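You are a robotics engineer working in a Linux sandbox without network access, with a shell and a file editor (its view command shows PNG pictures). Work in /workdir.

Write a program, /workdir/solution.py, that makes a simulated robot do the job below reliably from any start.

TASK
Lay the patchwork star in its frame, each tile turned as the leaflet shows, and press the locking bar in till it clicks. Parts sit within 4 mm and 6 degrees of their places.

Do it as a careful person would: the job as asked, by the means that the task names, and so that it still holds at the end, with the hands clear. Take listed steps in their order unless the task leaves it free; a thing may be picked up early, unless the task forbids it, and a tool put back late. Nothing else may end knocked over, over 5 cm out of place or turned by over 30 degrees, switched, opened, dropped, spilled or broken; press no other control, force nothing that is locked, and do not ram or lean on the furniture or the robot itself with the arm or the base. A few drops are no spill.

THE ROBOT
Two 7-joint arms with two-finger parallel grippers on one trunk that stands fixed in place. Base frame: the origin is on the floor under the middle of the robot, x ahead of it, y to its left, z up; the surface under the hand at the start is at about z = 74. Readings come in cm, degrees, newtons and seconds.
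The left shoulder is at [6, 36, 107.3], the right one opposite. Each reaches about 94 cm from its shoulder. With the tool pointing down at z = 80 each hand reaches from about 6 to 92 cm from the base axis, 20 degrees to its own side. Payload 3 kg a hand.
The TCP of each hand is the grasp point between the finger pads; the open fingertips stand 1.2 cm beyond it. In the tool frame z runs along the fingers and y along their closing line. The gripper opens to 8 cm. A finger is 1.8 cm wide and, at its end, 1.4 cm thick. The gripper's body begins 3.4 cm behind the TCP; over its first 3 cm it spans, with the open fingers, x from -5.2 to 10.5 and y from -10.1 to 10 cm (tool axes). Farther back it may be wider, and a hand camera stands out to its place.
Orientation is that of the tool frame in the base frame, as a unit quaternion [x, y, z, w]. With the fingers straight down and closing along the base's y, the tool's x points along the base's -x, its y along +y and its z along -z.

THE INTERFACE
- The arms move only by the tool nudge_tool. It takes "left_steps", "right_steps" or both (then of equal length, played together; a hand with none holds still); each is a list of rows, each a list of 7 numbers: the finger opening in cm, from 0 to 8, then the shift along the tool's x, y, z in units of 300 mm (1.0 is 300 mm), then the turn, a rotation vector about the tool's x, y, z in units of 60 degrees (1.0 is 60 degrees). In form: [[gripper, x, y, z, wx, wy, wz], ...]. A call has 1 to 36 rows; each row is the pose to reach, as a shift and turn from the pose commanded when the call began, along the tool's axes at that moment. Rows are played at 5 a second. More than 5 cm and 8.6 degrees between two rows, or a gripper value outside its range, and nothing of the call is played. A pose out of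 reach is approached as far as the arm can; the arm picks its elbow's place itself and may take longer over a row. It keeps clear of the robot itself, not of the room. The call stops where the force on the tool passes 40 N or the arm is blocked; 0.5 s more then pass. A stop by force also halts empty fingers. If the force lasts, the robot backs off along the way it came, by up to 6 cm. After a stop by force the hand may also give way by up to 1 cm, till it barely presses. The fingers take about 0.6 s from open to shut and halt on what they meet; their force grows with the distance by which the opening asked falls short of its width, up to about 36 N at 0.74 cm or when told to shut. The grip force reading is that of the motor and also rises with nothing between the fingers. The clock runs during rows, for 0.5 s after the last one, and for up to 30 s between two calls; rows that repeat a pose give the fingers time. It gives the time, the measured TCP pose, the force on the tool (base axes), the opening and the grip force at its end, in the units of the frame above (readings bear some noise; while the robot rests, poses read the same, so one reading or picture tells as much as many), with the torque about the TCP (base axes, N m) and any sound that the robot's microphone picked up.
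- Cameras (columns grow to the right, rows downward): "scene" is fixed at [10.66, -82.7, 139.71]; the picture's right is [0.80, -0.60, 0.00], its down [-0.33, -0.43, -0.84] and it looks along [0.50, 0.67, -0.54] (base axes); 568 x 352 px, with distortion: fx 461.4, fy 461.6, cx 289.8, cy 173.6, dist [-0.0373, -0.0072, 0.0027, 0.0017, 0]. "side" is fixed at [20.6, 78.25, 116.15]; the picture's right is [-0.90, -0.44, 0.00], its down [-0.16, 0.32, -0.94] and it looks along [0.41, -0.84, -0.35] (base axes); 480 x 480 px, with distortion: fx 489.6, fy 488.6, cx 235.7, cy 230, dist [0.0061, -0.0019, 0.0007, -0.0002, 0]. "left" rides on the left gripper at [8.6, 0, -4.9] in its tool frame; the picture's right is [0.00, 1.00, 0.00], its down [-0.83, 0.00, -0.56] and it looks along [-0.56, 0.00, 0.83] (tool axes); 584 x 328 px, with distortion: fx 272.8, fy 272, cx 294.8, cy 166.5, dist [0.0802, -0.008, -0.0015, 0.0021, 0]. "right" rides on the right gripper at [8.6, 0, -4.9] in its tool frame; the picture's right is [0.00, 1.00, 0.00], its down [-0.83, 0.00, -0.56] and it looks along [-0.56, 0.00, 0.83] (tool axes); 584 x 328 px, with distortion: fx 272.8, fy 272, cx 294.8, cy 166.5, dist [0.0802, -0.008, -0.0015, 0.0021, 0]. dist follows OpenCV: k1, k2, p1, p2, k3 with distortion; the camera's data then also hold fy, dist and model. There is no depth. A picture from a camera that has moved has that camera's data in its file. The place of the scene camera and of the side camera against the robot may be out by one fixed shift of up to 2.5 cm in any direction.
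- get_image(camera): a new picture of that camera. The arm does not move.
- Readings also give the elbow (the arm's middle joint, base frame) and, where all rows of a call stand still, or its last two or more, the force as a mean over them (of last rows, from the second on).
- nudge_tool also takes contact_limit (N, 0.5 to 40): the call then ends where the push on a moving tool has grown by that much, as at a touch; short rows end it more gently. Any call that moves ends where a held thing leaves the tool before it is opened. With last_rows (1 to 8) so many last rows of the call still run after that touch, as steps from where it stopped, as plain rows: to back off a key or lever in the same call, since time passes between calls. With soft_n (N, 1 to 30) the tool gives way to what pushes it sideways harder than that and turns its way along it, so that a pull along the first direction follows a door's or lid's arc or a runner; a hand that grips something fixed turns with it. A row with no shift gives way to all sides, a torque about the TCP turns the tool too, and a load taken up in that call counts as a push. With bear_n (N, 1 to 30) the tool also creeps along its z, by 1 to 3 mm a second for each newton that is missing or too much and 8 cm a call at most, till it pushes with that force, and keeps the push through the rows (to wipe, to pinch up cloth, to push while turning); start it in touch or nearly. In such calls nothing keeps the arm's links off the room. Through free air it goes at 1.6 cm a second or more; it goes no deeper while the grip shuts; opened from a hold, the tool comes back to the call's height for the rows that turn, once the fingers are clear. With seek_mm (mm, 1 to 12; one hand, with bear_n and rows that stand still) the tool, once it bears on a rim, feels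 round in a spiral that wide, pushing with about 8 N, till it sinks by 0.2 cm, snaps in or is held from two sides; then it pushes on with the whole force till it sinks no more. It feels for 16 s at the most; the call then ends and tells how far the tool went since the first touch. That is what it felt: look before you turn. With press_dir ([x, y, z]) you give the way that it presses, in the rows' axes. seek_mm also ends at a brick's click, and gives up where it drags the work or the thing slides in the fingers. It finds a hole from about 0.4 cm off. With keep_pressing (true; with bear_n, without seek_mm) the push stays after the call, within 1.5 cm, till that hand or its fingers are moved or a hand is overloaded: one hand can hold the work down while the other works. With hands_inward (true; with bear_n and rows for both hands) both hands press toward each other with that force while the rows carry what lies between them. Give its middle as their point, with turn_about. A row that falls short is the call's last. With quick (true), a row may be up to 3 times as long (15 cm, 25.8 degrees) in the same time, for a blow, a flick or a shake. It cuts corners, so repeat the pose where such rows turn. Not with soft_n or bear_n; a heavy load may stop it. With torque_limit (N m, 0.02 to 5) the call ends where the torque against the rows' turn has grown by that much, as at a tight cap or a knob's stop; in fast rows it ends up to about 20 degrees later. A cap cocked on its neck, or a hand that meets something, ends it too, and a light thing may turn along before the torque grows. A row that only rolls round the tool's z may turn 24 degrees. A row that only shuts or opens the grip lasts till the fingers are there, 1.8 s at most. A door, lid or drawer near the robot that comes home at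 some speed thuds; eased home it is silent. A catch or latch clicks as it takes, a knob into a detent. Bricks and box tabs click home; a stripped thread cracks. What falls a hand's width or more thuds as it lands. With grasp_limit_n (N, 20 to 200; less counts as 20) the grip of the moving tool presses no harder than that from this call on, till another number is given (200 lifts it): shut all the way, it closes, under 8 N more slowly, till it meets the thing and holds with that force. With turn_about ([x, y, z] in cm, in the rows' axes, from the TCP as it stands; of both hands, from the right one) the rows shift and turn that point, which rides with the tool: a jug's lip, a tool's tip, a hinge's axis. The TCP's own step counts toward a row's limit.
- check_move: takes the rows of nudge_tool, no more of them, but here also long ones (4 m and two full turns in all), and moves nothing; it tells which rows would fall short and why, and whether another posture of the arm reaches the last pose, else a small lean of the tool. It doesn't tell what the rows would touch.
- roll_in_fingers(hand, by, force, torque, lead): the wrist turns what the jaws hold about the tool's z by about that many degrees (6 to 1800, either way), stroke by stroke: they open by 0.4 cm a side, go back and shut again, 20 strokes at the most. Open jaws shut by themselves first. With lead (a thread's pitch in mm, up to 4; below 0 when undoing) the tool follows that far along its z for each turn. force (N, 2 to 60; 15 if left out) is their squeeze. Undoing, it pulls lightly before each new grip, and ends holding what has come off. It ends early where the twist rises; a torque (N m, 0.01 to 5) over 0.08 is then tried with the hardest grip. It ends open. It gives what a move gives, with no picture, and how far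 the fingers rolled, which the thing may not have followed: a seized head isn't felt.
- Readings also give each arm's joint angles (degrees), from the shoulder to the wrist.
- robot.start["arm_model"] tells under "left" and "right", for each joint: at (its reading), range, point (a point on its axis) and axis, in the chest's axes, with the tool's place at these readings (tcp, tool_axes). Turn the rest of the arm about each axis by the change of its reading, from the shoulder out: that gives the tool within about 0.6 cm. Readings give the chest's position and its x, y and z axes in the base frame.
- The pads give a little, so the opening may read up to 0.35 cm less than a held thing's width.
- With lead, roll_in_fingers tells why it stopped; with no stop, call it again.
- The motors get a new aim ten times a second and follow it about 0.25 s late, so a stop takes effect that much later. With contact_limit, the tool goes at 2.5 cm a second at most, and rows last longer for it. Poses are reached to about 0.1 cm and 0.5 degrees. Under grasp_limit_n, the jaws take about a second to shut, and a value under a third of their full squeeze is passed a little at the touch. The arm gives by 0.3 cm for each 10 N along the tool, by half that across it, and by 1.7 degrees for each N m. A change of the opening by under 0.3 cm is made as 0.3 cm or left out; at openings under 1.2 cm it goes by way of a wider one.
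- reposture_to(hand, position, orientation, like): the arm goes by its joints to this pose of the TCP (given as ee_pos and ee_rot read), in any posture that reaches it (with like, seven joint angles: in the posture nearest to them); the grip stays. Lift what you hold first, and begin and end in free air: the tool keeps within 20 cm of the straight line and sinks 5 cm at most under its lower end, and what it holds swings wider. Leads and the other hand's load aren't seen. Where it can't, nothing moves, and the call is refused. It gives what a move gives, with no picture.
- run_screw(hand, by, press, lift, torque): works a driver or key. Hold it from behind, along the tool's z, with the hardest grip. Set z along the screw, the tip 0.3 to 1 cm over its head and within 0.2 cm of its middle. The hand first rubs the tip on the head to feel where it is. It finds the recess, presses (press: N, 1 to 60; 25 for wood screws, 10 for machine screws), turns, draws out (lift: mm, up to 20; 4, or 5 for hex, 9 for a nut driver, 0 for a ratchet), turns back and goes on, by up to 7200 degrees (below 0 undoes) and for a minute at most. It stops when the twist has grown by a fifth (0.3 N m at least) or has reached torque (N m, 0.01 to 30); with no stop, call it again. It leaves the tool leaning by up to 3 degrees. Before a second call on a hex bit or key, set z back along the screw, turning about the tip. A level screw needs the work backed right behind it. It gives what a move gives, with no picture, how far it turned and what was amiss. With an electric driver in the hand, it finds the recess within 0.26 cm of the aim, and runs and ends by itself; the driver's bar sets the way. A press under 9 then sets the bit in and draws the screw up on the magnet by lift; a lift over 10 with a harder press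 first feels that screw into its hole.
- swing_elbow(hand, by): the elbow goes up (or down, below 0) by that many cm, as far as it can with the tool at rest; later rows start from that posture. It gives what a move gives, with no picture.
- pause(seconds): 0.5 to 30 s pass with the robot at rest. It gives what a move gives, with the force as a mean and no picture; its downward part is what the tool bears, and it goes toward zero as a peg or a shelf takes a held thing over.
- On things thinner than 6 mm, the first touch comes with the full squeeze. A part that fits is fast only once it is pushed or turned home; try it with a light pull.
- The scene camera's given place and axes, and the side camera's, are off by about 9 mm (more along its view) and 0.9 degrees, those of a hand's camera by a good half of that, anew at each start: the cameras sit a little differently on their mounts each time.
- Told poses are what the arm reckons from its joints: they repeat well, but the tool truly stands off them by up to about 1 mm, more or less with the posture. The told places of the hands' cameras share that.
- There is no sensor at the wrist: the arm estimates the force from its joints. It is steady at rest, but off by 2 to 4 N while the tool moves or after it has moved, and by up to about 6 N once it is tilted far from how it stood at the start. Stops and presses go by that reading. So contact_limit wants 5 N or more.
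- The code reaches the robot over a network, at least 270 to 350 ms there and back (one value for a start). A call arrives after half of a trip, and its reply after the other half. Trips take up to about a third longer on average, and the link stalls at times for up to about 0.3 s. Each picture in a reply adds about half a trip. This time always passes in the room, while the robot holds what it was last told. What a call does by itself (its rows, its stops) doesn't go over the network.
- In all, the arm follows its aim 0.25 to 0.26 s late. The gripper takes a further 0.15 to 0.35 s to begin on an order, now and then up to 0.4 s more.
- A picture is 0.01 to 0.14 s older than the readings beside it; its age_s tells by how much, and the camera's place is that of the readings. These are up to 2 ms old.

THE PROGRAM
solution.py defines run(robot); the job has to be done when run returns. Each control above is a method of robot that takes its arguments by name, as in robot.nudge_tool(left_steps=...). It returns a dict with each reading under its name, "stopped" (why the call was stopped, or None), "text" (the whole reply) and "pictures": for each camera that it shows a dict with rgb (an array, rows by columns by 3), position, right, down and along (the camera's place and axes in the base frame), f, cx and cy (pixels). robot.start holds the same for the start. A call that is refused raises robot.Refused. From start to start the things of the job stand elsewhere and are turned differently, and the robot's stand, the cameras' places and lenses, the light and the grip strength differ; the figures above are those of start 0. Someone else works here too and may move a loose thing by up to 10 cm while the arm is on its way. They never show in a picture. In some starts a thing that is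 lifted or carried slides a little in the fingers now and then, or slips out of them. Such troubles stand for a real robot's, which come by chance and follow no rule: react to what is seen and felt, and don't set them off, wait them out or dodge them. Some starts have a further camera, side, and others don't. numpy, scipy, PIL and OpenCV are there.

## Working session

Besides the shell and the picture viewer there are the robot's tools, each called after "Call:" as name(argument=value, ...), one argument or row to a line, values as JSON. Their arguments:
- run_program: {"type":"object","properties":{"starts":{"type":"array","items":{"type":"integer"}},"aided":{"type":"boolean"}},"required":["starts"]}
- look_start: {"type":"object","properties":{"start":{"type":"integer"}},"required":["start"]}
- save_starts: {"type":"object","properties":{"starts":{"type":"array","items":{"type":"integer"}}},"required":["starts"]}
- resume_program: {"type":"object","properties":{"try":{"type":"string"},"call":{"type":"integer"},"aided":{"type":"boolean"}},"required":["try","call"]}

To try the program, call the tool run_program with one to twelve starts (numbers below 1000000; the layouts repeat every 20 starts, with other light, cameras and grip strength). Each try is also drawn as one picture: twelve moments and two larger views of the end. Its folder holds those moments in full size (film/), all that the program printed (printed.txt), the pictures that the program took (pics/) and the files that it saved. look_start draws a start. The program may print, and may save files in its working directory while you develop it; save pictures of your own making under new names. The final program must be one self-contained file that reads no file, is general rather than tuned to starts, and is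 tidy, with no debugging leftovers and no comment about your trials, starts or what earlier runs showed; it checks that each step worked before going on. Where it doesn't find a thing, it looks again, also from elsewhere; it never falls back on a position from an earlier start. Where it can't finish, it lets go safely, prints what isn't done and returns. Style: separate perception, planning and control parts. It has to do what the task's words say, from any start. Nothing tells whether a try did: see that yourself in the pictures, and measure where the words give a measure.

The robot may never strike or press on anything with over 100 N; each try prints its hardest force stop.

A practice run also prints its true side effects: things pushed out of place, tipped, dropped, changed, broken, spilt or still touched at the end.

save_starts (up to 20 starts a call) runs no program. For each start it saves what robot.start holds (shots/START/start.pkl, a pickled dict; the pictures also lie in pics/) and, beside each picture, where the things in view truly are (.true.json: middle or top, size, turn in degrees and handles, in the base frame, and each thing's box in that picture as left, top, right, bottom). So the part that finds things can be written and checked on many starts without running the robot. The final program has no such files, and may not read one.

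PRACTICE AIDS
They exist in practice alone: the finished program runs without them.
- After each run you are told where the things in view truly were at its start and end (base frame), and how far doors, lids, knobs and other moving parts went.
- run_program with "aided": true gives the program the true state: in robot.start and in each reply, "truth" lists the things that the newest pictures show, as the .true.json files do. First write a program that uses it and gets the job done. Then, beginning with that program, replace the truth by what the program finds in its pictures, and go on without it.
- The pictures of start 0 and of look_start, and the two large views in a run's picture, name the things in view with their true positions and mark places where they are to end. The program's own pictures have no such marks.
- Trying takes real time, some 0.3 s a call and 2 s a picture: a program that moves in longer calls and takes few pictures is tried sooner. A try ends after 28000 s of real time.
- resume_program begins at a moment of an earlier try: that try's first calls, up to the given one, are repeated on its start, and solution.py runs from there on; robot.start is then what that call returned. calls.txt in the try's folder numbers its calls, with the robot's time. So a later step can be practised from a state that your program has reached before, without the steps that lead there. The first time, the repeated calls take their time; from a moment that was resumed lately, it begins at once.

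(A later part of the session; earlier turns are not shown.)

View /workdir/view/sheet.png

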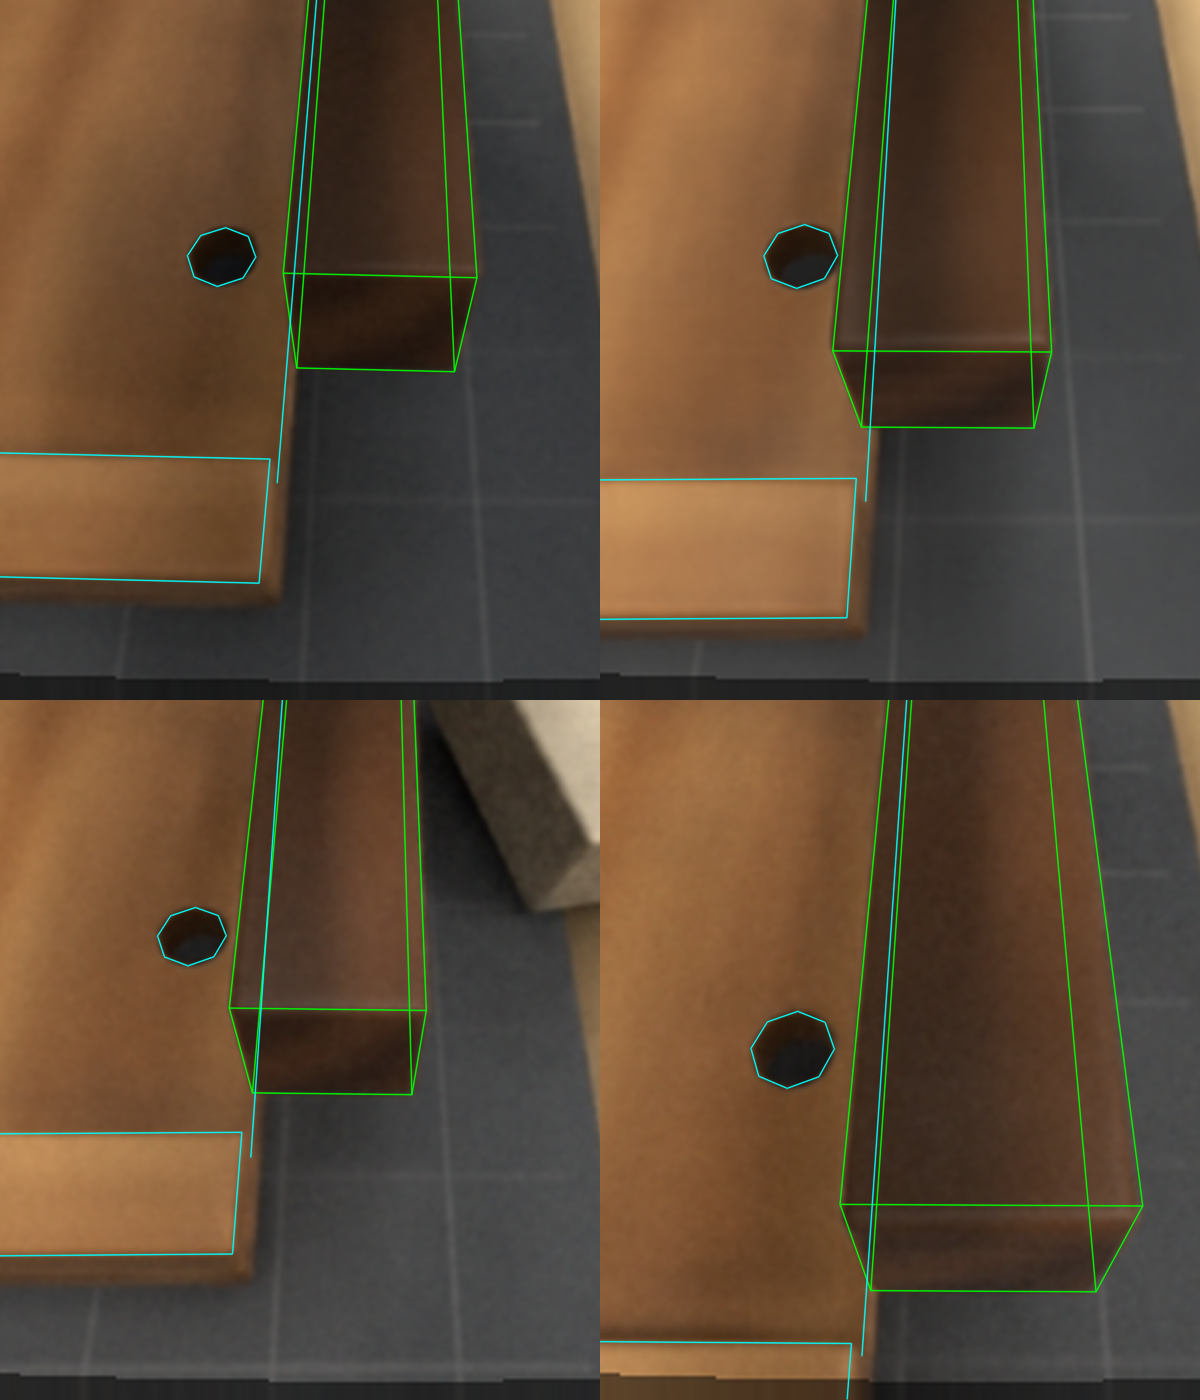

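```bash
cd /workdir; ls; ls dev dev/src runs; wc -l dev/src/*; cat dev/build.sh; cat dev/src/00* dev/src/10* dev/src/20*
```

```text
__pycache__
dev
pics
runs
shots
solution.py
start0
view
dev:
build.sh
cal004.pkl
col.py
debug.py
ed.py
lib.py
m2.py
m3.py
mont.py
scenes.pkl
sheet.py
src
t1.py
t10.py
t11.py
t12.py
t13.py
t14.py
t15.py
t16.py
t17.py
t18.py
t19.py
t2.py
t3.py
t4.py
t5.py
t6.py
t7.py
t8.py
t9.py
tail.py
v.py
x6.py
x7.py
xbase.py

dev/src:
10_geometry.py
20_things.py
30_views.py
32_tiles.py
34_frame.py
36_bar.py
37_calibration.py
38_scene.py
50_reach.py
52_tiles_plan.py
54_bar_plan.py
70_arm.py
72_workplace.py
74_tile_layer.py
76_bar_fitter.py
90_run.py

runs:
002_start1
003_start0
004_start0
004_start10
004_start16
004_start17
004_start19
004_start5
005_start5
006_start0
006_start1
006_start2
006_start3
006_start4
006_start5
006_start6
006_start7
006_start8
006_start9
007_start10
007_start11
007_start12
007_start13
007_start14
007_start15
007_start16
007_start17
007_start18
007_start19
008_start0
008_start7
009_start1
009_start14
009_start16
009_start19
009_start6
009_start9
  142 dev/src/10_geometry.py
   89 dev/src/20_things.py
  388 dev/src/30_views.py
  172 dev/src/32_tiles.py
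  105 dev/src/34_frame.py
  110 dev/src/36_bar.py
   70 dev/src/37_calibration.py
  198 dev/src/38_scene.py
   82 dev/src/50_reach.py
  204 dev/src/52_tiles_plan.py
  101 dev/src/54_bar_plan.py
  100 dev/src/70_arm.py
  146 dev/src/72_workplace.py
  188 dev/src/74_tile_layer.py
  102 dev/src/76_bar_fitter.py
    9 dev/src/90_run.py
 2206 total
#!/bin/bash
# build.sh [extra files...]  -> solution.py
cd /workdir
cat dev/src/*.py "$@" | python3 -c "import sys; print(sys.stdin.read().rstrip())" > solution.py
python3 -m py_compile solution.py && wc -l solution.py
"""Lay the patchwork star in its frame and press the locking bar in.

Lengths are in cm and angles in degrees unless noted. A pose is a 4x4 matrix
that takes a thing's own axes to the robot's base frame.
"""
import copy
import itertools
import math
from dataclasses import dataclass, field

import cv2
import numpy as np
from scipy.spatial.transform import Rotation

# =============================================================================
# Geometry
# =============================================================================
X, Y, Z = np.eye(3)


def unit(v):
    return v / np.maximum(np.linalg.norm(v, axis=-1, keepdims=True), 1e-12)


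def rotation(axis, degrees):
    return cv2.Rodrigues(np.asarray(axis, float) * math.radians(degrees))[0]


def pose(position=(0, 0, 0), axes=np.eye(3)):
    matrix = np.eye(4)
    matrix[:3, :3], matrix[:3, 3] = axes, position
    return matrix


def shift(x=0.0, y=0.0, z=0.0):
    return pose((x, y, z))


def turn(axis, degrees):
    return pose(axes=rotation(axis, degrees))


def inverse(p):
    return pose(-p[:3, :3].T @ p[:3, 3], p[:3, :3].T)


def apply(p, points):
    return np.asarray(points, float) @ p[:3, :3].T + p[:3, 3]


def turn_between(a, b):
    """Rotation vector (degrees, in the axes of a) that takes pose a to pose b."""
    return Rotation.from_matrix(a[:3, :3].T @ b[:3, :3]).as_rotvec(degrees=True)


def separation(a, b):
    """Distance and angle between two poses."""
    return np.linalg.norm(a[:3, 3] - b[:3, 3]), np.linalg.norm(turn_between(a, b))


def blend(a, b, share):
    position = a[:3, 3] + share * (b[:3, 3] - a[:3, 3])
    return pose(position, a[:3, :3] @ rotation(turn_between(a, b), share))


def wrap(degrees, period=360.0):
    return (degrees + period / 2) % period - period / 2


def yaw_of(p):
    return math.degrees(math.atan2(p[1, 0] - p[0, 1], p[0, 0] + p[1, 1]))


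def tilt_of(p):
    return math.degrees(math.acos(np.clip(p[2, 2], -1, 1)))


def level_pose(position, yaw):
    return pose(position, rotation(Z, yaw))


def tool_down(position, yaw=0.0, lean=0.0):
    """Tool pose with the fingers down. At yaw 0 the camera is on the robot's
    side; a positive lean raises the camera, so that it looks more steeply."""
    return pose(position, rotation(Z, yaw) @ rotation(Y, 180 + lean))


CUBE_CORNERS = np.array(list(itertools.product((-1.0, 1.0), repeat=3)))


@dataclass
class Box:
    pose: np.ndarray
    half: np.ndarray

    @staticmethod
    def spanning(xs, ys, zs):
        low, high = np.sort([xs, ys, zs], axis=1).T
        return Box(pose((low + high) / 2), (high - low) / 2)

    def moved(self, by):
        return Box(by @ self.pose, self.half)

    def corners(self, margin=0.0):
        return apply(self.pose, CUBE_CORNERS * (self.half + margin))

    def blocks(self, eye, points, margin=0.0):
        """Which lines of sight from the eye to the points pass through the box."""
        into = inverse(self.pose)
        start = apply(into, eye)
        way = apply(into, points) - start
        way = np.where(np.abs(way) < 1e-9, 1e-9, way)
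        a, b = (-self.half - margin - start) / way, (self.half + margin - start) / way
        enter, leave = np.minimum(a, b).max(-1), np.maximum(a, b).min(-1)
        return (enter < leave) & (enter < 1) & (leave > 0)


class Solids:
    """Several boxes, stacked for quick distance tests."""

    def __init__(self, boxes):
        self.poses = np.array([box.pose for box in boxes])
        self.halves = np.array([box.half for box in boxes])

    def gap(self, other, at):
        """The least distance to other solids when these stand at a pose (by separating axes)."""
        poses = at @ self.poses
        ways = other.poses[None, :, :3, 3] - poses[:, None, :3, 3]
        local = np.abs(np.einsum("nmk,mkj->nmj", ways, other.poses[:, :3, :3]))
        rough = (local - other.halves).max(-1) - np.linalg.norm(self.halves, axis=1)[:, None]
        i, j = np.nonzero(rough < 3.0)
        if not len(i):
            return 3.0
        a, b = poses[i, :3, :3], other.poses[j, :3, :3]
        rows_a, rows_b = a.transpose(0, 2, 1), b.transpose(0, 2, 1)
        crossed = np.cross(rows_a[:, :, None], rows_b[:, None]).reshape(-1, 9, 3)
        axes = unit(np.concatenate([rows_a, rows_b, crossed + 1e-6 * Z], axis=1))
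        gaps = (np.abs(axes @ ways[i, j, :, None]) - np.abs(axes @ a) @ self.halves[i, :, None]
                - np.abs(axes @ b) @ other.halves[j, :, None])
        return min(float(gaps.max(1).min()), 3.0)


# =============================================================================
# The things of the job and the hand, each in its own axes
# =============================================================================
TABLE_Z = 74.0
MAT_THICKNESS, TRAY_HEIGHT, REST_HEIGHT = 1.0, 3.0, 0.8

# A tile's origin is its middle; its teal or magenta corner lies towards +x +y.
TILE_SIZE, TILE_HEIGHT = 4.4, 1.8
TILE_HALF = np.array([TILE_SIZE, TILE_SIZE, TILE_HEIGHT]) / 2
TILE_COLOURS = {"plain": ("cream", "cream"), "star": ("teal", "cream"),
                "pinwheel": ("magenta", "yellow")}

# The leaflet's pattern, row by row from the far wall and from left to right:
# each tile's kind and the corner in which its teal or magenta half lies.
FAR_LEFT, NEAR_LEFT, NEAR_RIGHT, FAR_RIGHT = 0, 90, 180, 270
PATTERN = (
    (("plain", FAR_LEFT), ("star", NEAR_LEFT), ("star", NEAR_RIGHT), ("plain", FAR_LEFT)),
    (("star", FAR_RIGHT), ("pinwheel", NEAR_LEFT), ("pinwheel", FAR_LEFT), ("star", FAR_LEFT)),
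    (("star", NEAR_RIGHT), ("pinwheel", NEAR_RIGHT), ("pinwheel", FAR_RIGHT), ("star", NEAR_LEFT)),
    (("plain", FAR_LEFT), ("star", FAR_LEFT), ("star", FAR_RIGHT), ("plain", FAR_LEFT)))

# The frame's origin is the middle of the tile field, on its floor; x points
# from the open side to the far wall.
FRAME_INNER, FRAME_OUTER, FRAME_NEAR = 8.96, 10.15, -10.75
FRAME_BASE, FRAME_WALL = 0.8, 0.88
HOLE_X, HOLE_RADIUS = -9.76, 0.44

# The bar's origin is its middle; x runs along it and the pegs point to -z.
BAR_HALF = np.array([8.88, 0.76, 0.9])
PEG_X, PEG_RADIUS, PEG_LENGTH = 6.0, 0.4, 0.6

# The leaflet's origin is the middle of its foot; it leans back towards +x.
LEAFLET_WIDTH, LEAFLET_HEIGHT, LEAFLET_LEAN = 42.0, 29.7, 18.0

CAMERA_MOUNT = pose((8.6, 0.0, -4.9), np.array([[0.0, -0.8267, -0.5626],
                                                [1.0, 0.0, 0.0],
                                                [0.0, -0.5626, 0.8267]]))
FINGERTIP, FINGER_WIDTH, FINGER_THICKNESS, WIDE_OPEN = 1.2, 1.8, 1.4, 8.0


@dataclass(frozen=True)
class Cell:
    row: int
    column: int
    kind: str
    yaw: float

    def pose(self, pitch=FRAME_INNER / 2):
        """The tile's pose in the frame, with the rows and columns `pitch` apart."""
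        first = 0.75 * FRAME_INNER
        return level_pose((first - pitch * self.row, first - pitch * self.column, TILE_HALF[2]), self.yaw)

    def __str__(self):
        return f"the {self.kind} tile of row {self.row + 1}, place {self.column + 1}"


CELLS = [Cell(i, j, *entry) for i, row in enumerate(PATTERN) for j, entry in enumerate(row)]


def frame_boxes(p):
    across, along = (-FRAME_OUTER, FRAME_OUTER), (FRAME_NEAR, FRAME_OUTER)
    wall, height = np.array([FRAME_INNER, FRAME_OUTER]), (0, FRAME_WALL)
    boxes = [Box.spanning(along, across, (-FRAME_BASE, 0)), Box.spanning(wall, across, height),
             Box.spanning(along, wall, height), Box.spanning(along, -wall, height)]
    return [box.moved(p) for box in boxes]


def leaflet_boxes(p):
    sheet = Box.spanning((0, 0.4), (-LEAFLET_WIDTH / 2, LEAFLET_WIDTH / 2), (0, LEAFLET_HEIGHT))
    stand = Box.spanning((3.0, 16.0), (-LEAFLET_WIDTH / 2, LEAFLET_WIDTH / 2), (0, 9.0))
    return [sheet.moved(p @ turn(Y, LEAFLET_LEAN)), stand.moved(p)]


def finger_boxes(gap):
    boxes = []
    for side in (-1, 1):
        inner = side * gap / 2
        boxes.append(Box.spanning((-0.9, 0.9), (inner, inner + side * 1.4), (-0.9, FINGERTIP)))
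        boxes.append(Box.spanning((-1.1, 1.1), (inner, inner + side * 2.7), (-3.4, -0.9)))
    return boxes


def hand_boxes(gap):
    return finger_boxes(gap) + [
        Box.spanning((-3.2, 3.2), (-10.3, 10.3), (-10.0, -3.2)),
        Box.spanning((-5.4, 10.7), (-2.8, 2.8), (-10.0, -3.2)),
        Box.spanning((-6.5, 6.5), (-6.5, 6.5), (-30.0, -10.0))]

cat: 'dev/src/00*': No such file or directory
```

```bash
cd /workdir; cat dev/src/70* dev/src/72*
```

```text
# =============================================================================
# Control: one arm
# =============================================================================
MAX_ROWS = 36


class Arm:
    """Moves one hand along poses in the base frame and reads its senses."""

    def __init__(self, robot, side):
        self.robot, self.side = robot, side
        self.reach = Reach(robot.start, side)
        self.camera = Camera()
        self.readings = robot.start
        self.aim = self.measured
        self.opening = WIDE_OPEN

    @property
    def measured(self):
        axes = Rotation.from_quat(self.readings[f"{self.side}_ee_rot"]).as_matrix()
        return pose(self.readings[f"{self.side}_ee_pos"], axes)

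    @property
    def gap(self):
        return self.readings[f"{self.side}_finger_gap"]

    @property
    def force(self):
        return np.array(self.readings[f"{self.side}_ft_force"])

    def look(self):
        picture = self.robot.get_image(camera=self.side)["pictures"][self.side]
        return View(picture, self.camera, self.gap)

    def steps(self, poses):
        rows, last = [], np.zeros(3)
        for p in poses:
            turned = turn_between(self.aim, p)
            last = min((turned, turned - 360 * unit(turned)), key=lambda way: np.linalg.norm(way - last))
            rows.append([self.opening, *apply(inverse(self.aim), p[:3, 3]) / 30.0, *last / 60.0])
        return {f"{self.side}_steps": np.array(rows).tolist()}

    def can_follow(self, path):
        """Ask the robot whether the arm gets along a path."""
        picks = np.unique(np.linspace(0, len(path) - 1, MAX_ROWS).round().astype(int))
        try:
            reply = self.robot.check_move(**self.steps([path[i] for i in picks]))
        except self.robot.Refused:
            return False
        return not any("would fall short" in key for key in reply)

    def follow(self, waypoints, pace=ROW_LENGTH, opening=None, rest=1, **options):
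        """Move through the waypoints, `pace` cm a row; tells whether the hand went all the way."""
        if opening is not None:
            self.opening = float(opening)
        poses, last = [], self.aim
        for waypoint in waypoints:
            distance, angle = separation(last, waypoint)
            count = max(math.ceil(distance / pace), math.ceil(angle / ROW_TURN), 1)
            poses += [blend(last, waypoint, k / count) for k in range(1, count + 1)]
            last = waypoint
        poses += [last] * rest
        while poses:
            turned = np.cumsum([separation(a, b)[1] for a, b in zip([self.aim] + poses, poses)])
            count = min(int((turned < 170).sum()), MAX_ROWS)
            part, poses = poses[:count], poses[count:]
            self.readings = self.robot.nudge_tool(**self.steps(part), **options)
            if self.readings["stopped"]:
                self.aim = pose(self.measured[:3, 3], min(part, key=self.remoteness)[:3, :3])
                return False
            self.aim = part[-1]
        return True

    def remoteness(self, p):
        distance, angle = separation(p, self.measured)
        return distance + angle / 2

    def fly(self, waypoints, pace=ROW_LENGTH, opening=None):
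        """Move through free air; there the readings tell where the hand's aim has drifted to."""
        whole = self.follow(waypoints, pace, opening)
        distance, angle = separation(self.aim, self.measured)
        self.aim = pose((self.measured if distance > 0.12 else self.aim)[:3, 3],
                        (self.measured if angle > 0.5 else self.aim)[:3, :3])
        return whole and distance < 1.0 and angle < 4.0

    def set_jaws(self, opening):
        self.follow([self.aim], opening=opening, rest=0)

    def reposture(self, goal):
        """Go to a pose by the joints, where the arm's posture allows no straight way."""
        try:
            self.readings = self.robot.reposture_to(
                hand=self.side, position=goal[:3, 3].tolist(),
                orientation=Rotation.from_matrix(goal[:3, :3]).as_quat().tolist(),
                like=list(self.robot.start[f"{self.side}_joint angles"]))
        except self.robot.Refused:
            return
        self.aim = self.measured


# =============================================================================
# Control: moving about and looking round
# =============================================================================
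SURVEY_HEIGHT = 30.0   # over the table; the fingers then pass above everything on it
SURVEY_STOPS = ((46, 12), (70, 16), (70, 42), (52, 40))
SEARCH_SHIFTS = ((0, 0), (-6, 7), (5, -7))
PARKING = (45, 45)
CALIBRATION_VIEWS = ((0, -20, 22), (90, 12, 19), (0, 12, 19), (-90, 15, 19), (-170, 20, 21))


class Setback(Exception):
    """A step didn't work; the hand is empty and the step can be planned anew."""


class Lost(Setback):
    """A thing is not at hand, and the whole table has to be searched."""


class Failures:
    """The grips that didn't work, so that others are tried first."""

    def __init__(self):
        self.tools = []

    def add(self, pick):
        self.tools.append((pick.side, pick.tool))

    def count(self, pick):
        return sum(side == pick.side and np.linalg.norm(tool - pick.tool) < 0.6 for side, tool in self.tools)


class Workplace:
    """Both arms and what they know of the scene."""

    def __init__(self, robot):
        self.arms = {side: Arm(robot, side) for side in OUTWARD}
        self.reaches = {side: arm.reach for side, arm in self.arms.items()}
        self.scene = Scene()

    def overhead(self, side, place, lean=0.0):
        return tool_down((place[0], OUTWARD[side] * place[1], self.scene.table_z + SURVEY_HEIGHT), 0, lean)

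    def is_parked(self, side):
        return separation(self.arms[side].aim, self.overhead(side, PARKING))[0] < 2.0

    def travel(self, arm, goal, opening=None, load=(), room=None, pace=ROW_LENGTH):
        """Take the hand, and the boxes that it carries, through free air; tells whether it got there."""
        hand = Solids(hand_boxes(max(arm.opening, opening or 0.0)) + list(load))
        path = find_route(arm.reach, hand, room or self.scene.room(), arm.aim, goal)
        return path is not None and arm.can_follow(path) and arm.fly(path, pace, opening)

    def park(self, side, room=None):
        arm, goal = self.arms[side], self.overhead(side, PARKING)
        if self.is_parked(side) or self.travel(arm, goal, WIDE_OPEN, room=room):
            return
        arm.fly([shift(x=-3.0, y=3.0 * OUTWARD[side], z=8.0) @ arm.aim], pace=2.0)
        if not self.travel(arm, goal, WIDE_OPEN, room=room):
            arm.reposture(goal)

    @staticmethod
    def other(side):
        return "right" if side == "left" else "left"

    def nearer_side(self, point):
        return min(self.arms, key=lambda side: np.linalg.norm(point - self.reaches[side].shoulder))

    def use(self, side):
        """The arm of one side, with the other one out of its way."""
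        self.park(self.other(side))
        return self.arms[side]

    def approach(self, picks, failed):
        """Bring a hand to hover over the first of the picks that it gets to."""
        if not picks:
            raise Lost("no grip was found")
        for pick in picks[:8]:
            if self.travel(self.use(pick.side), pick.hover, pick.opening):
                return pick
            failed.add(pick)
        raise Setback("the hand didn't get there")

    def look_at(self, arm, target, distance, leans=(12, 0, -12, -25), yaws=None):
        """A view of a point, turning the hand as little as it can; None if there is no way to get one."""
        if yaws is None:
            now = yaw_of(arm.aim @ turn(Y, 180))
            yaws = [now + turned for turned in (0, 30, -30, 60, -60, 90, -90, 135, -135)]
        poses = viewing_poses(arm.reach, self.scene.room(), target, distance, yaws, leans)
        for goal in itertools.islice(poses, 3):
            if self.travel(arm, goal, WIDE_OPEN):
                return arm.look()
        return None

    def overview(self, aside=(0, 0)):
        """Pictures of the whole table from both hands."""
        views = []
        for side in sorted(self.arms, key=self.is_parked):
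            arm = self.use(side)
            for stop in SURVEY_STOPS:
                if self.travel(arm, self.overhead(side, np.add(stop, aside), 15), WIDE_OPEN):
                    views.append(arm.look())
        return views

    def calibration_views(self, side):
        """Close views, from all round, of the thickest group of tiles on this arm's side."""
        arm = self.use(side)
        places = np.array([tile.pose[:3, 3] for tile in self.scene.loose])
        if not len(places):
            return []
        comfortable = np.array([58.0, 22.0 * OUTWARD[side], 0.0])
        grid = [comfortable + (x, y, self.scene.tile_top_z) for x in range(-6, 13, 3) for y in range(-12, 13, 3)]
        target = max(grid, key=lambda spot: ramp(np.linalg.norm(places - spot, axis=1), 14, 8).sum()
                     - 0.08 * np.linalg.norm((spot - comfortable)[:2]))
        views = [self.look_at(arm, target, distance, (lean, lean - 15, lean - 30),
                              [arm.reach.heading(target) + OUTWARD[side] * roll])
                 for roll, lean, distance in CALIBRATION_VIEWS]
        return [view for view in views if view is not None]

    def survey(self):
        """Find everything, and calibrate the hands' cameras on the tiles."""
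        scene, views = self.scene, []
        for aside in SEARCH_SHIFTS:
            views += self.overview(aside)
            if scene.find_fixtures(views) and scene.leaflet is not None:
                break
        if scene.frame is None or scene.mat is None:
            raise Setback("the frame was not found")
        scene.find_tiles(views, [])
        close = [view for side in sorted(self.arms, key=self.is_parked) for view in self.calibration_views(side)]
        scene.find_tiles(views + close, [arm.camera for arm in self.arms.values()])
        scene.find_fixtures(views)
        scene.track_frame(views + close)
        scene.find_bar(views)
        scene.find_rests(views)

    def search(self, attempt):
        """Look over the whole table again, each time from other places."""
        scene, views = self.scene, self.overview(SEARCH_SHIFTS[attempt % len(SEARCH_SHIFTS)])
        if not scene.track_frame(views):
            scene.find_fixtures(views)
        scene.find_tiles(views, [])
        scene.find_bar(views)

    def find_frame(self, arm):
        raise Setback("the frame moved")
```

```bash
cd /workdir; cat dev/src/74* dev/src/76* dev/src/90*
```

```text
# =============================================================================
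# Control: laying the tiles
# =============================================================================
TOUCH = 10.0           # N; a move that isn't meant to meet anything ends at this push
TILE_SQUEEZE = 3.5     # the opening asked for when a tile is gripped
ATTEMPTS = 12


class TileLayer:
    def __init__(self, workplace):
        self.place, self.scene = workplace, workplace.scene
        self.failed = Failures()

    def fill(self, cell):
        """Lay the right tile in a cell; tells whether it lies there."""
        for attempt in range(ATTEMPTS):
            try:
                self.bring_tile(cell)
            except Setback as setback:
                print(f"{cell}: {setback}")
                if isinstance(setback, Lost):
                    self.place.search(attempt)
            if cell in self.scene.laid:
                return True
        return False

    def choose(self, cell):
        """Ways to take the next tile, the best first; tiles that lie in the way go first."""
        scene, reaches = self.scene, self.place.reaches
        tiles = tiles_in_the_way(scene, cell) or [tile for tile in scene.loose if tile.kind == cell.kind]

        def cost(pick):
            return (pick.cost + 20 * self.failed.count(pick) + 0.5 * self.place.is_parked(pick.side)
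                    - 3 * is_near_frame(scene, pick.thing) + np.linalg.norm((pick.tool - scene.frame)[:2, 3]) / 100)

        picks = direct_picks(scene, reaches, cell, [tile for tile in tiles if tile.kind == cell.kind])
        if min(map(cost, picks), default=99) > 8:
            picks += makeshift_picks(scene, reaches, tiles)
        if not picks:
            picks = makeshift_picks(scene, reaches, neighbours_of(scene, tiles))
        return sorted(picks, key=cost)

    def bring_tile(self, cell):
        """Take a tile, and lay it in the cell or else put it where it is easier to take."""
        pick = self.place.approach(self.choose(cell), self.failed)
        arm, kind = self.place.arms[pick.side], pick.thing.kind
        held = self.take(arm, pick)
        if kind != cell.kind or not self.lay(arm, cell, held):
            self.set_aside(arm, kind, self.inspect(arm, kind, held)[0], cell)

    def take(self, arm, pick):
        """Look, grip and lift; gives the tile's pose in the tool."""
        scene, tile = self.scene, pick.thing
        place = tile.pose[:3, 3]
        try:
            self.grip(arm, pick)
        except Setback:
            self.failed.add(pick)
            self.look_round(arm, place)
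            raise
        held = inverse(arm.aim) @ tile.pose
        scene.loose.remove(tile)
        lift = max(scene.floor_z + TILE_HEIGHT + CARRY_CLEARANCE - tile.box().corners()[:, 2].min(), 1.5)
        arm.fly([shift(z=lift) @ arm.aim], pace=1.0)
        return self.inspect(arm, tile.kind, held)[0]

    def grip(self, arm, pick):
        scene, tile = self.scene, pick.thing
        view = arm.look()
        scene.update_tiles(view, tile.pose[:3, 3], 9.0)
        if tile not in scene.loose:
            raise Setback("the tile was not where it had been seen")
        if not pick.assess(scene.room(without=tile), arm.reach) or not arm.fly([pick.hover], opening=pick.opening):
            raise Setback("seen from near, the grip had no room")
        arm.follow([pick.tool], pace=0.5, contact_limit=TOUCH)
        if separation(arm.aim, pick.tool)[0] < 0.55:
            arm.set_jaws(TILE_SQUEEZE)
            if self.is_holding(arm):
                return
        arm.set_jaws(pick.opening)
        arm.fly([pick.hover], pace=1.0)
        raise Setback("the fingers didn't get hold of the tile")

    @staticmethod
    def is_holding(arm):
        return arm.opening == TILE_SQUEEZE and TILE_SQUEEZE + 0.35 < arm.gap < 6.6

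    def check_hold(self, arm):
        if not self.is_holding(arm):
            below = arm.aim[:3, 3] * (1, 1, 0) + self.scene.tile_top_z * Z
            arm.fly([shift(z=3.0) @ arm.aim], pace=1.0)
            self.look_round(arm, below)
            raise Setback("the tile slipped out of the fingers")

    def inspect(self, arm, kind, held):
        """The held tile's pose in the tool as the camera sees it now, and that view without the tile."""
        self.check_hold(arm)
        view = arm.look()
        seen = measure_held(view, kind, held)
        held = held if seen is None else seen
        view.hide(Box(view.tool @ held, TILE_HALF), 0.2)
        return held, view

    def look_round(self, arm, point):
        view = self.place.look_at(arm, point, 26.0)
        if view is not None:
            self.scene.update_tiles(view, point, 15.0)

    def lay(self, arm, cell, held):
        """Put the held tile in its cell; False, with the tile still held, if that can't be done."""
        scene = self.scene
        for _ in range(4):
            laying = plan_laying(scene, scene.room(), arm.reach, cell, held)
            if laying is None or not self.place.travel(arm, laying.above, load=[Box(held, TILE_HALF)]):
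                self.check_hold(arm)
                return False
            held, view = self.inspect(arm, cell.kind, held)
            if not scene.track_frame([view]):
                self.place.find_frame(arm)
                continue
            laying = plan_laying(scene, scene.room(), arm.reach, cell, held)
            if laying is not None and self.lower(arm, laying):
                self.release(arm)
                self.push_home(arm, cell, laying.pusher)
                return True
        return False

    def lower(self, arm, laying):
        """Bring the tile down beside its neighbour and slide it up to that; False if it met something."""
        low, beside, down = laying.lowering
        arm.fly([laying.above], pace=1.0)
        reached = arm.follow([low], pace=0.5, contact_limit=TOUCH)
        if reached or separation(arm.aim, low)[0] < 0.15:
            arm.follow([beside], pace=0.3, contact_limit=TOUCH)
            arm.follow([shift(z=down[2, 3] - arm.aim[2, 3]) @ arm.aim], pace=0.3, contact_limit=TOUCH)
        self.check_hold(arm)
        if arm.measured[2, 3] - down[2, 3] < 0.3 and separation(arm.aim, down)[0] < 0.5:
            return True
        arm.fly([shift(z=laying.above[2, 3] - arm.aim[2, 3]) @ arm.aim], pace=0.7)
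        return False

    @staticmethod
    def release(arm, rise=2.2):
        arm.set_jaws(max(arm.gap + 0.7, RELEASE_OPENING))
        arm.fly([shift(z=rise) @ arm.aim], pace=0.8)

    def push(self, arm, pusher, direction, run_up):
        """Come down behind a tile with shut fingers, push it to the pusher's pose and draw off."""
        back = self.scene.frame[:3, :3] @ -direction
        behind = shift(*(run_up * back)) @ pusher
        arm.fly([shift(z=2.0) @ behind], pace=2.0, opening=0.0)
        if arm.follow([behind], pace=0.5, rest=0, contact_limit=TOUCH):
            arm.follow([pusher], pace=0.4, rest=2, contact_limit=TOUCH)
        drawn = shift(*(0.4 * back)) @ arm.aim
        arm.fly([drawn, shift(z=3.0) @ drawn], pace=1.0)

    def push_home(self, arm, cell, pusher):
        """Push the tile into its cell and look whether it lies there."""
        scene, seat = self.scene, cell.pose(LAY_PITCH)
        self.push(arm, pusher, X, LAY_SHORT + 0.6)
        view = self.place.look_at(arm, apply(scene.frame, seat[:3, 3]), 17.0)
        scene.track_frame([view])
        found = scene.measure_laid(view, cell, seat)
        if found is None:
            self.look_round(arm, scene.frame[:3, 3])
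            raise Setback("the tile was not seen in its cell")
        scene.laid[cell] = found

    def set_aside(self, arm, kind, held, cell):
        scene = self.scene
        plans = plan_setting_aside(scene, self.place.reaches, arm.side, arm.aim, held, kind, cell)
        for down in itertools.islice(plans, 6):
            above = shift(z=max(arm.aim[2, 3] - down[2, 3], 3.0)) @ down
            if self.place.travel(arm, above, load=[Box(held, TILE_HALF)]):
                arm.follow([down], pace=0.5, contact_limit=TOUCH)
                self.check_hold(arm)
                if arm.aim[2, 3] - down[2, 3] < 0.6:
                    break
                arm.fly([above], pace=1.0)
            self.check_hold(arm)
        else:
            arm.follow([shift(z=-6.0) @ arm.aim], pace=0.5, contact_limit=TOUCH)
        rest = arm.aim @ held
        self.release(arm, rise=4.0)
        middle = rest[:3, 3] * (1, 1, 0) + (scene.ground(rest[:3, 3]) or scene.frame[2, 3]) * Z + TILE_HALF[2] * Z
        scene.loose.append(Tile(kind, level_pose(middle, yaw_of(rest))))


# =============================================================================
# Control: fitting the locking bar
# =============================================================================
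BAR_SQUEEZE = 0.6
BAR_TRACKING = np.array([0.4, 0.4, 0.15, 2.0, 2.0, 3.0])


class BarFitter:
    def __init__(self, workplace):
        self.place, self.scene = workplace, workplace.scene
        self.failed = Failures()

    def find(self):
        """Look at the bar from near, from both sides and from above."""
        scene, place = self.scene, self.place
        if scene.bar is None:
            raise Lost("the bar was not in sight")
        middle, axis = scene.bar.pose[:3, 3], scene.bar.pose[:3, 0]
        arm = place.use(place.nearer_side(middle))
        heading = arm.reach.heading(middle)
        along = heading + wrap(math.degrees(math.atan2(axis[1], axis[0])) - heading, 180)
        views = [place.look_at(arm, middle, distance, leans, along + across + np.array([0, 25, -25, 45, -45]))
                 for across, distance, leans in ((-90, 17, (-8, 5)), (0, 21, (25, 10, -10)), (90, 17, (-8, 5)))]
        views = [view for view in views if view is not None]
        if len(views) < 2 or not scene.find_bar(views, *window(middle, 24.0)):
            raise Lost("the bar was not where it had been seen")

    def take(self):
        """Get the bar into a hand by its top; gives that arm and the bar's pose in its tool."""
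        scene, reaches = self.scene, self.place.reaches
        picks = sorted(upright_picks(scene, reaches) + passing_picks(scene, reaches),
                       key=lambda pick: pick.cost + 20 * self.failed.count(pick))
        pick = self.place.approach(picks, self.failed)
        arm = self.place.arms[pick.side]
        view = arm.look()
        fit = fit_bar([view], scene.bar.pose, BAR_TRACKING, (0.5, 0.25, 0.12), scene.screens())
        if not confirms_bar(view, fit):
            self.failed.add(pick)
            raise Setback("the bar was not under the hand")
        scene.bar.pose = fit.pose
        arm.fly([pick.hover], opening=pick.opening)
        arm.follow([pick.tool], pace=0.4, contact_limit=TOUCH)
        held = squared(inverse(arm.aim) @ fit.pose, 1 + int(abs(pick.grip[2, 1]) > 0.7), Y)
        held[1, 3] = 0.0
        if separation(arm.aim, pick.tool)[0] < 0.5:
            arm.set_jaws(BAR_SQUEEZE)
        if not self.is_holding(arm):
            self.failed.add(pick)
            arm.set_jaws(pick.opening)
            arm.fly([pick.hover], pace=1.0)
            raise Setback("the fingers didn't get hold of the bar")
        scene.bar = None
        arm.fly([shift(z=max(scene.floor_z + 4.0 - fit.pose[2, 3], 2.0)) @ arm.aim], pace=1.0)
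        self.check_hold(arm, held)
        return (arm, held) if pick.cost < 5 else self.hand_over(arm, held)

    @staticmethod
    def is_holding(arm):
        return BAR_SQUEEZE + 0.5 < arm.gap < 2.1

    def check_hold(self, arm, held):
        if not self.is_holding(arm):
            self.scene.bar = Bar(level_pose((*(arm.aim @ held)[:2, 3], self.scene.tile_top_z), 0))
            raise Setback("the bar slipped out of the fingers")

    def carry(self, arm, held, goal):
        arrived = self.place.travel(arm, goal, load=Bar(held).boxes(), pace=2.5)
        self.check_hold(arm, held)
        return arrived

    def hand_over(self, giver, held):
        """Present the bar to the other hand, which takes it by its top."""
        scene, place = self.scene, self.place
        taker = place.arms[place.other(giver.side)]
        grip = grip_beside(inverse(held))[0]
        for p in plan_handovers(scene, place.reaches, giver.side, taker.side, held, grip)[:8]:
            hover = p @ grip @ shift(z=-HOVER)
            if not (taker.can_follow(taker.reach.line(taker.aim, p @ grip)) and self.carry(giver, held, p @ inverse(held))):
                continue
            holder = [box.moved(giver.aim) for box in hand_boxes(giver.gap)]
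            room = scene.room(more=holder + Bar(p).boxes())
            if (place.travel(taker, hover @ shift(z=-4), BAR_OPENING, room=room)
                    and taker.can_follow([hover, p @ grip]) and taker.fly([hover])):
                view = taker.look()
                fit = fit_bar([view], giver.measured @ held, BAR_TRACKING, (0.5, 0.25, 0.12), holder)
                print("handover", fit.hits(), fit.support(), (inverse(giver.measured @ held) @ fit.pose)[:3, 3],
                      turn_between(giver.measured @ held, fit.pose))
                p = fit.pose
                taker.fly([p @ grip @ shift(z=-2)])
                taker.follow([p @ grip], pace=0.4, contact_limit=TOUCH)
                taker.set_jaws(BAR_SQUEEZE)
                if self.is_holding(taker):
                    giver.set_jaws(BAR_OPENING)
                    giver.fly([giver.aim @ shift(z=-5)], pace=1.0)
                    place.park(giver.side, scene.room(more=[b.moved(taker.aim) for b in hand_boxes(2)] + Bar(p).boxes()))
                    return taker, inverse(grip)
                taker.set_jaws(BAR_OPENING)
                taker.fly([hover], pace=1.0)
            place.park(taker.side, room)
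        raise Setback("the hands didn't meet")


def run(robot):
    place = Workplace(robot)
    place.survey()
    layer = TileLayer(place)
    for cell in CELLS:
        if not layer.fill(cell):
            break
```

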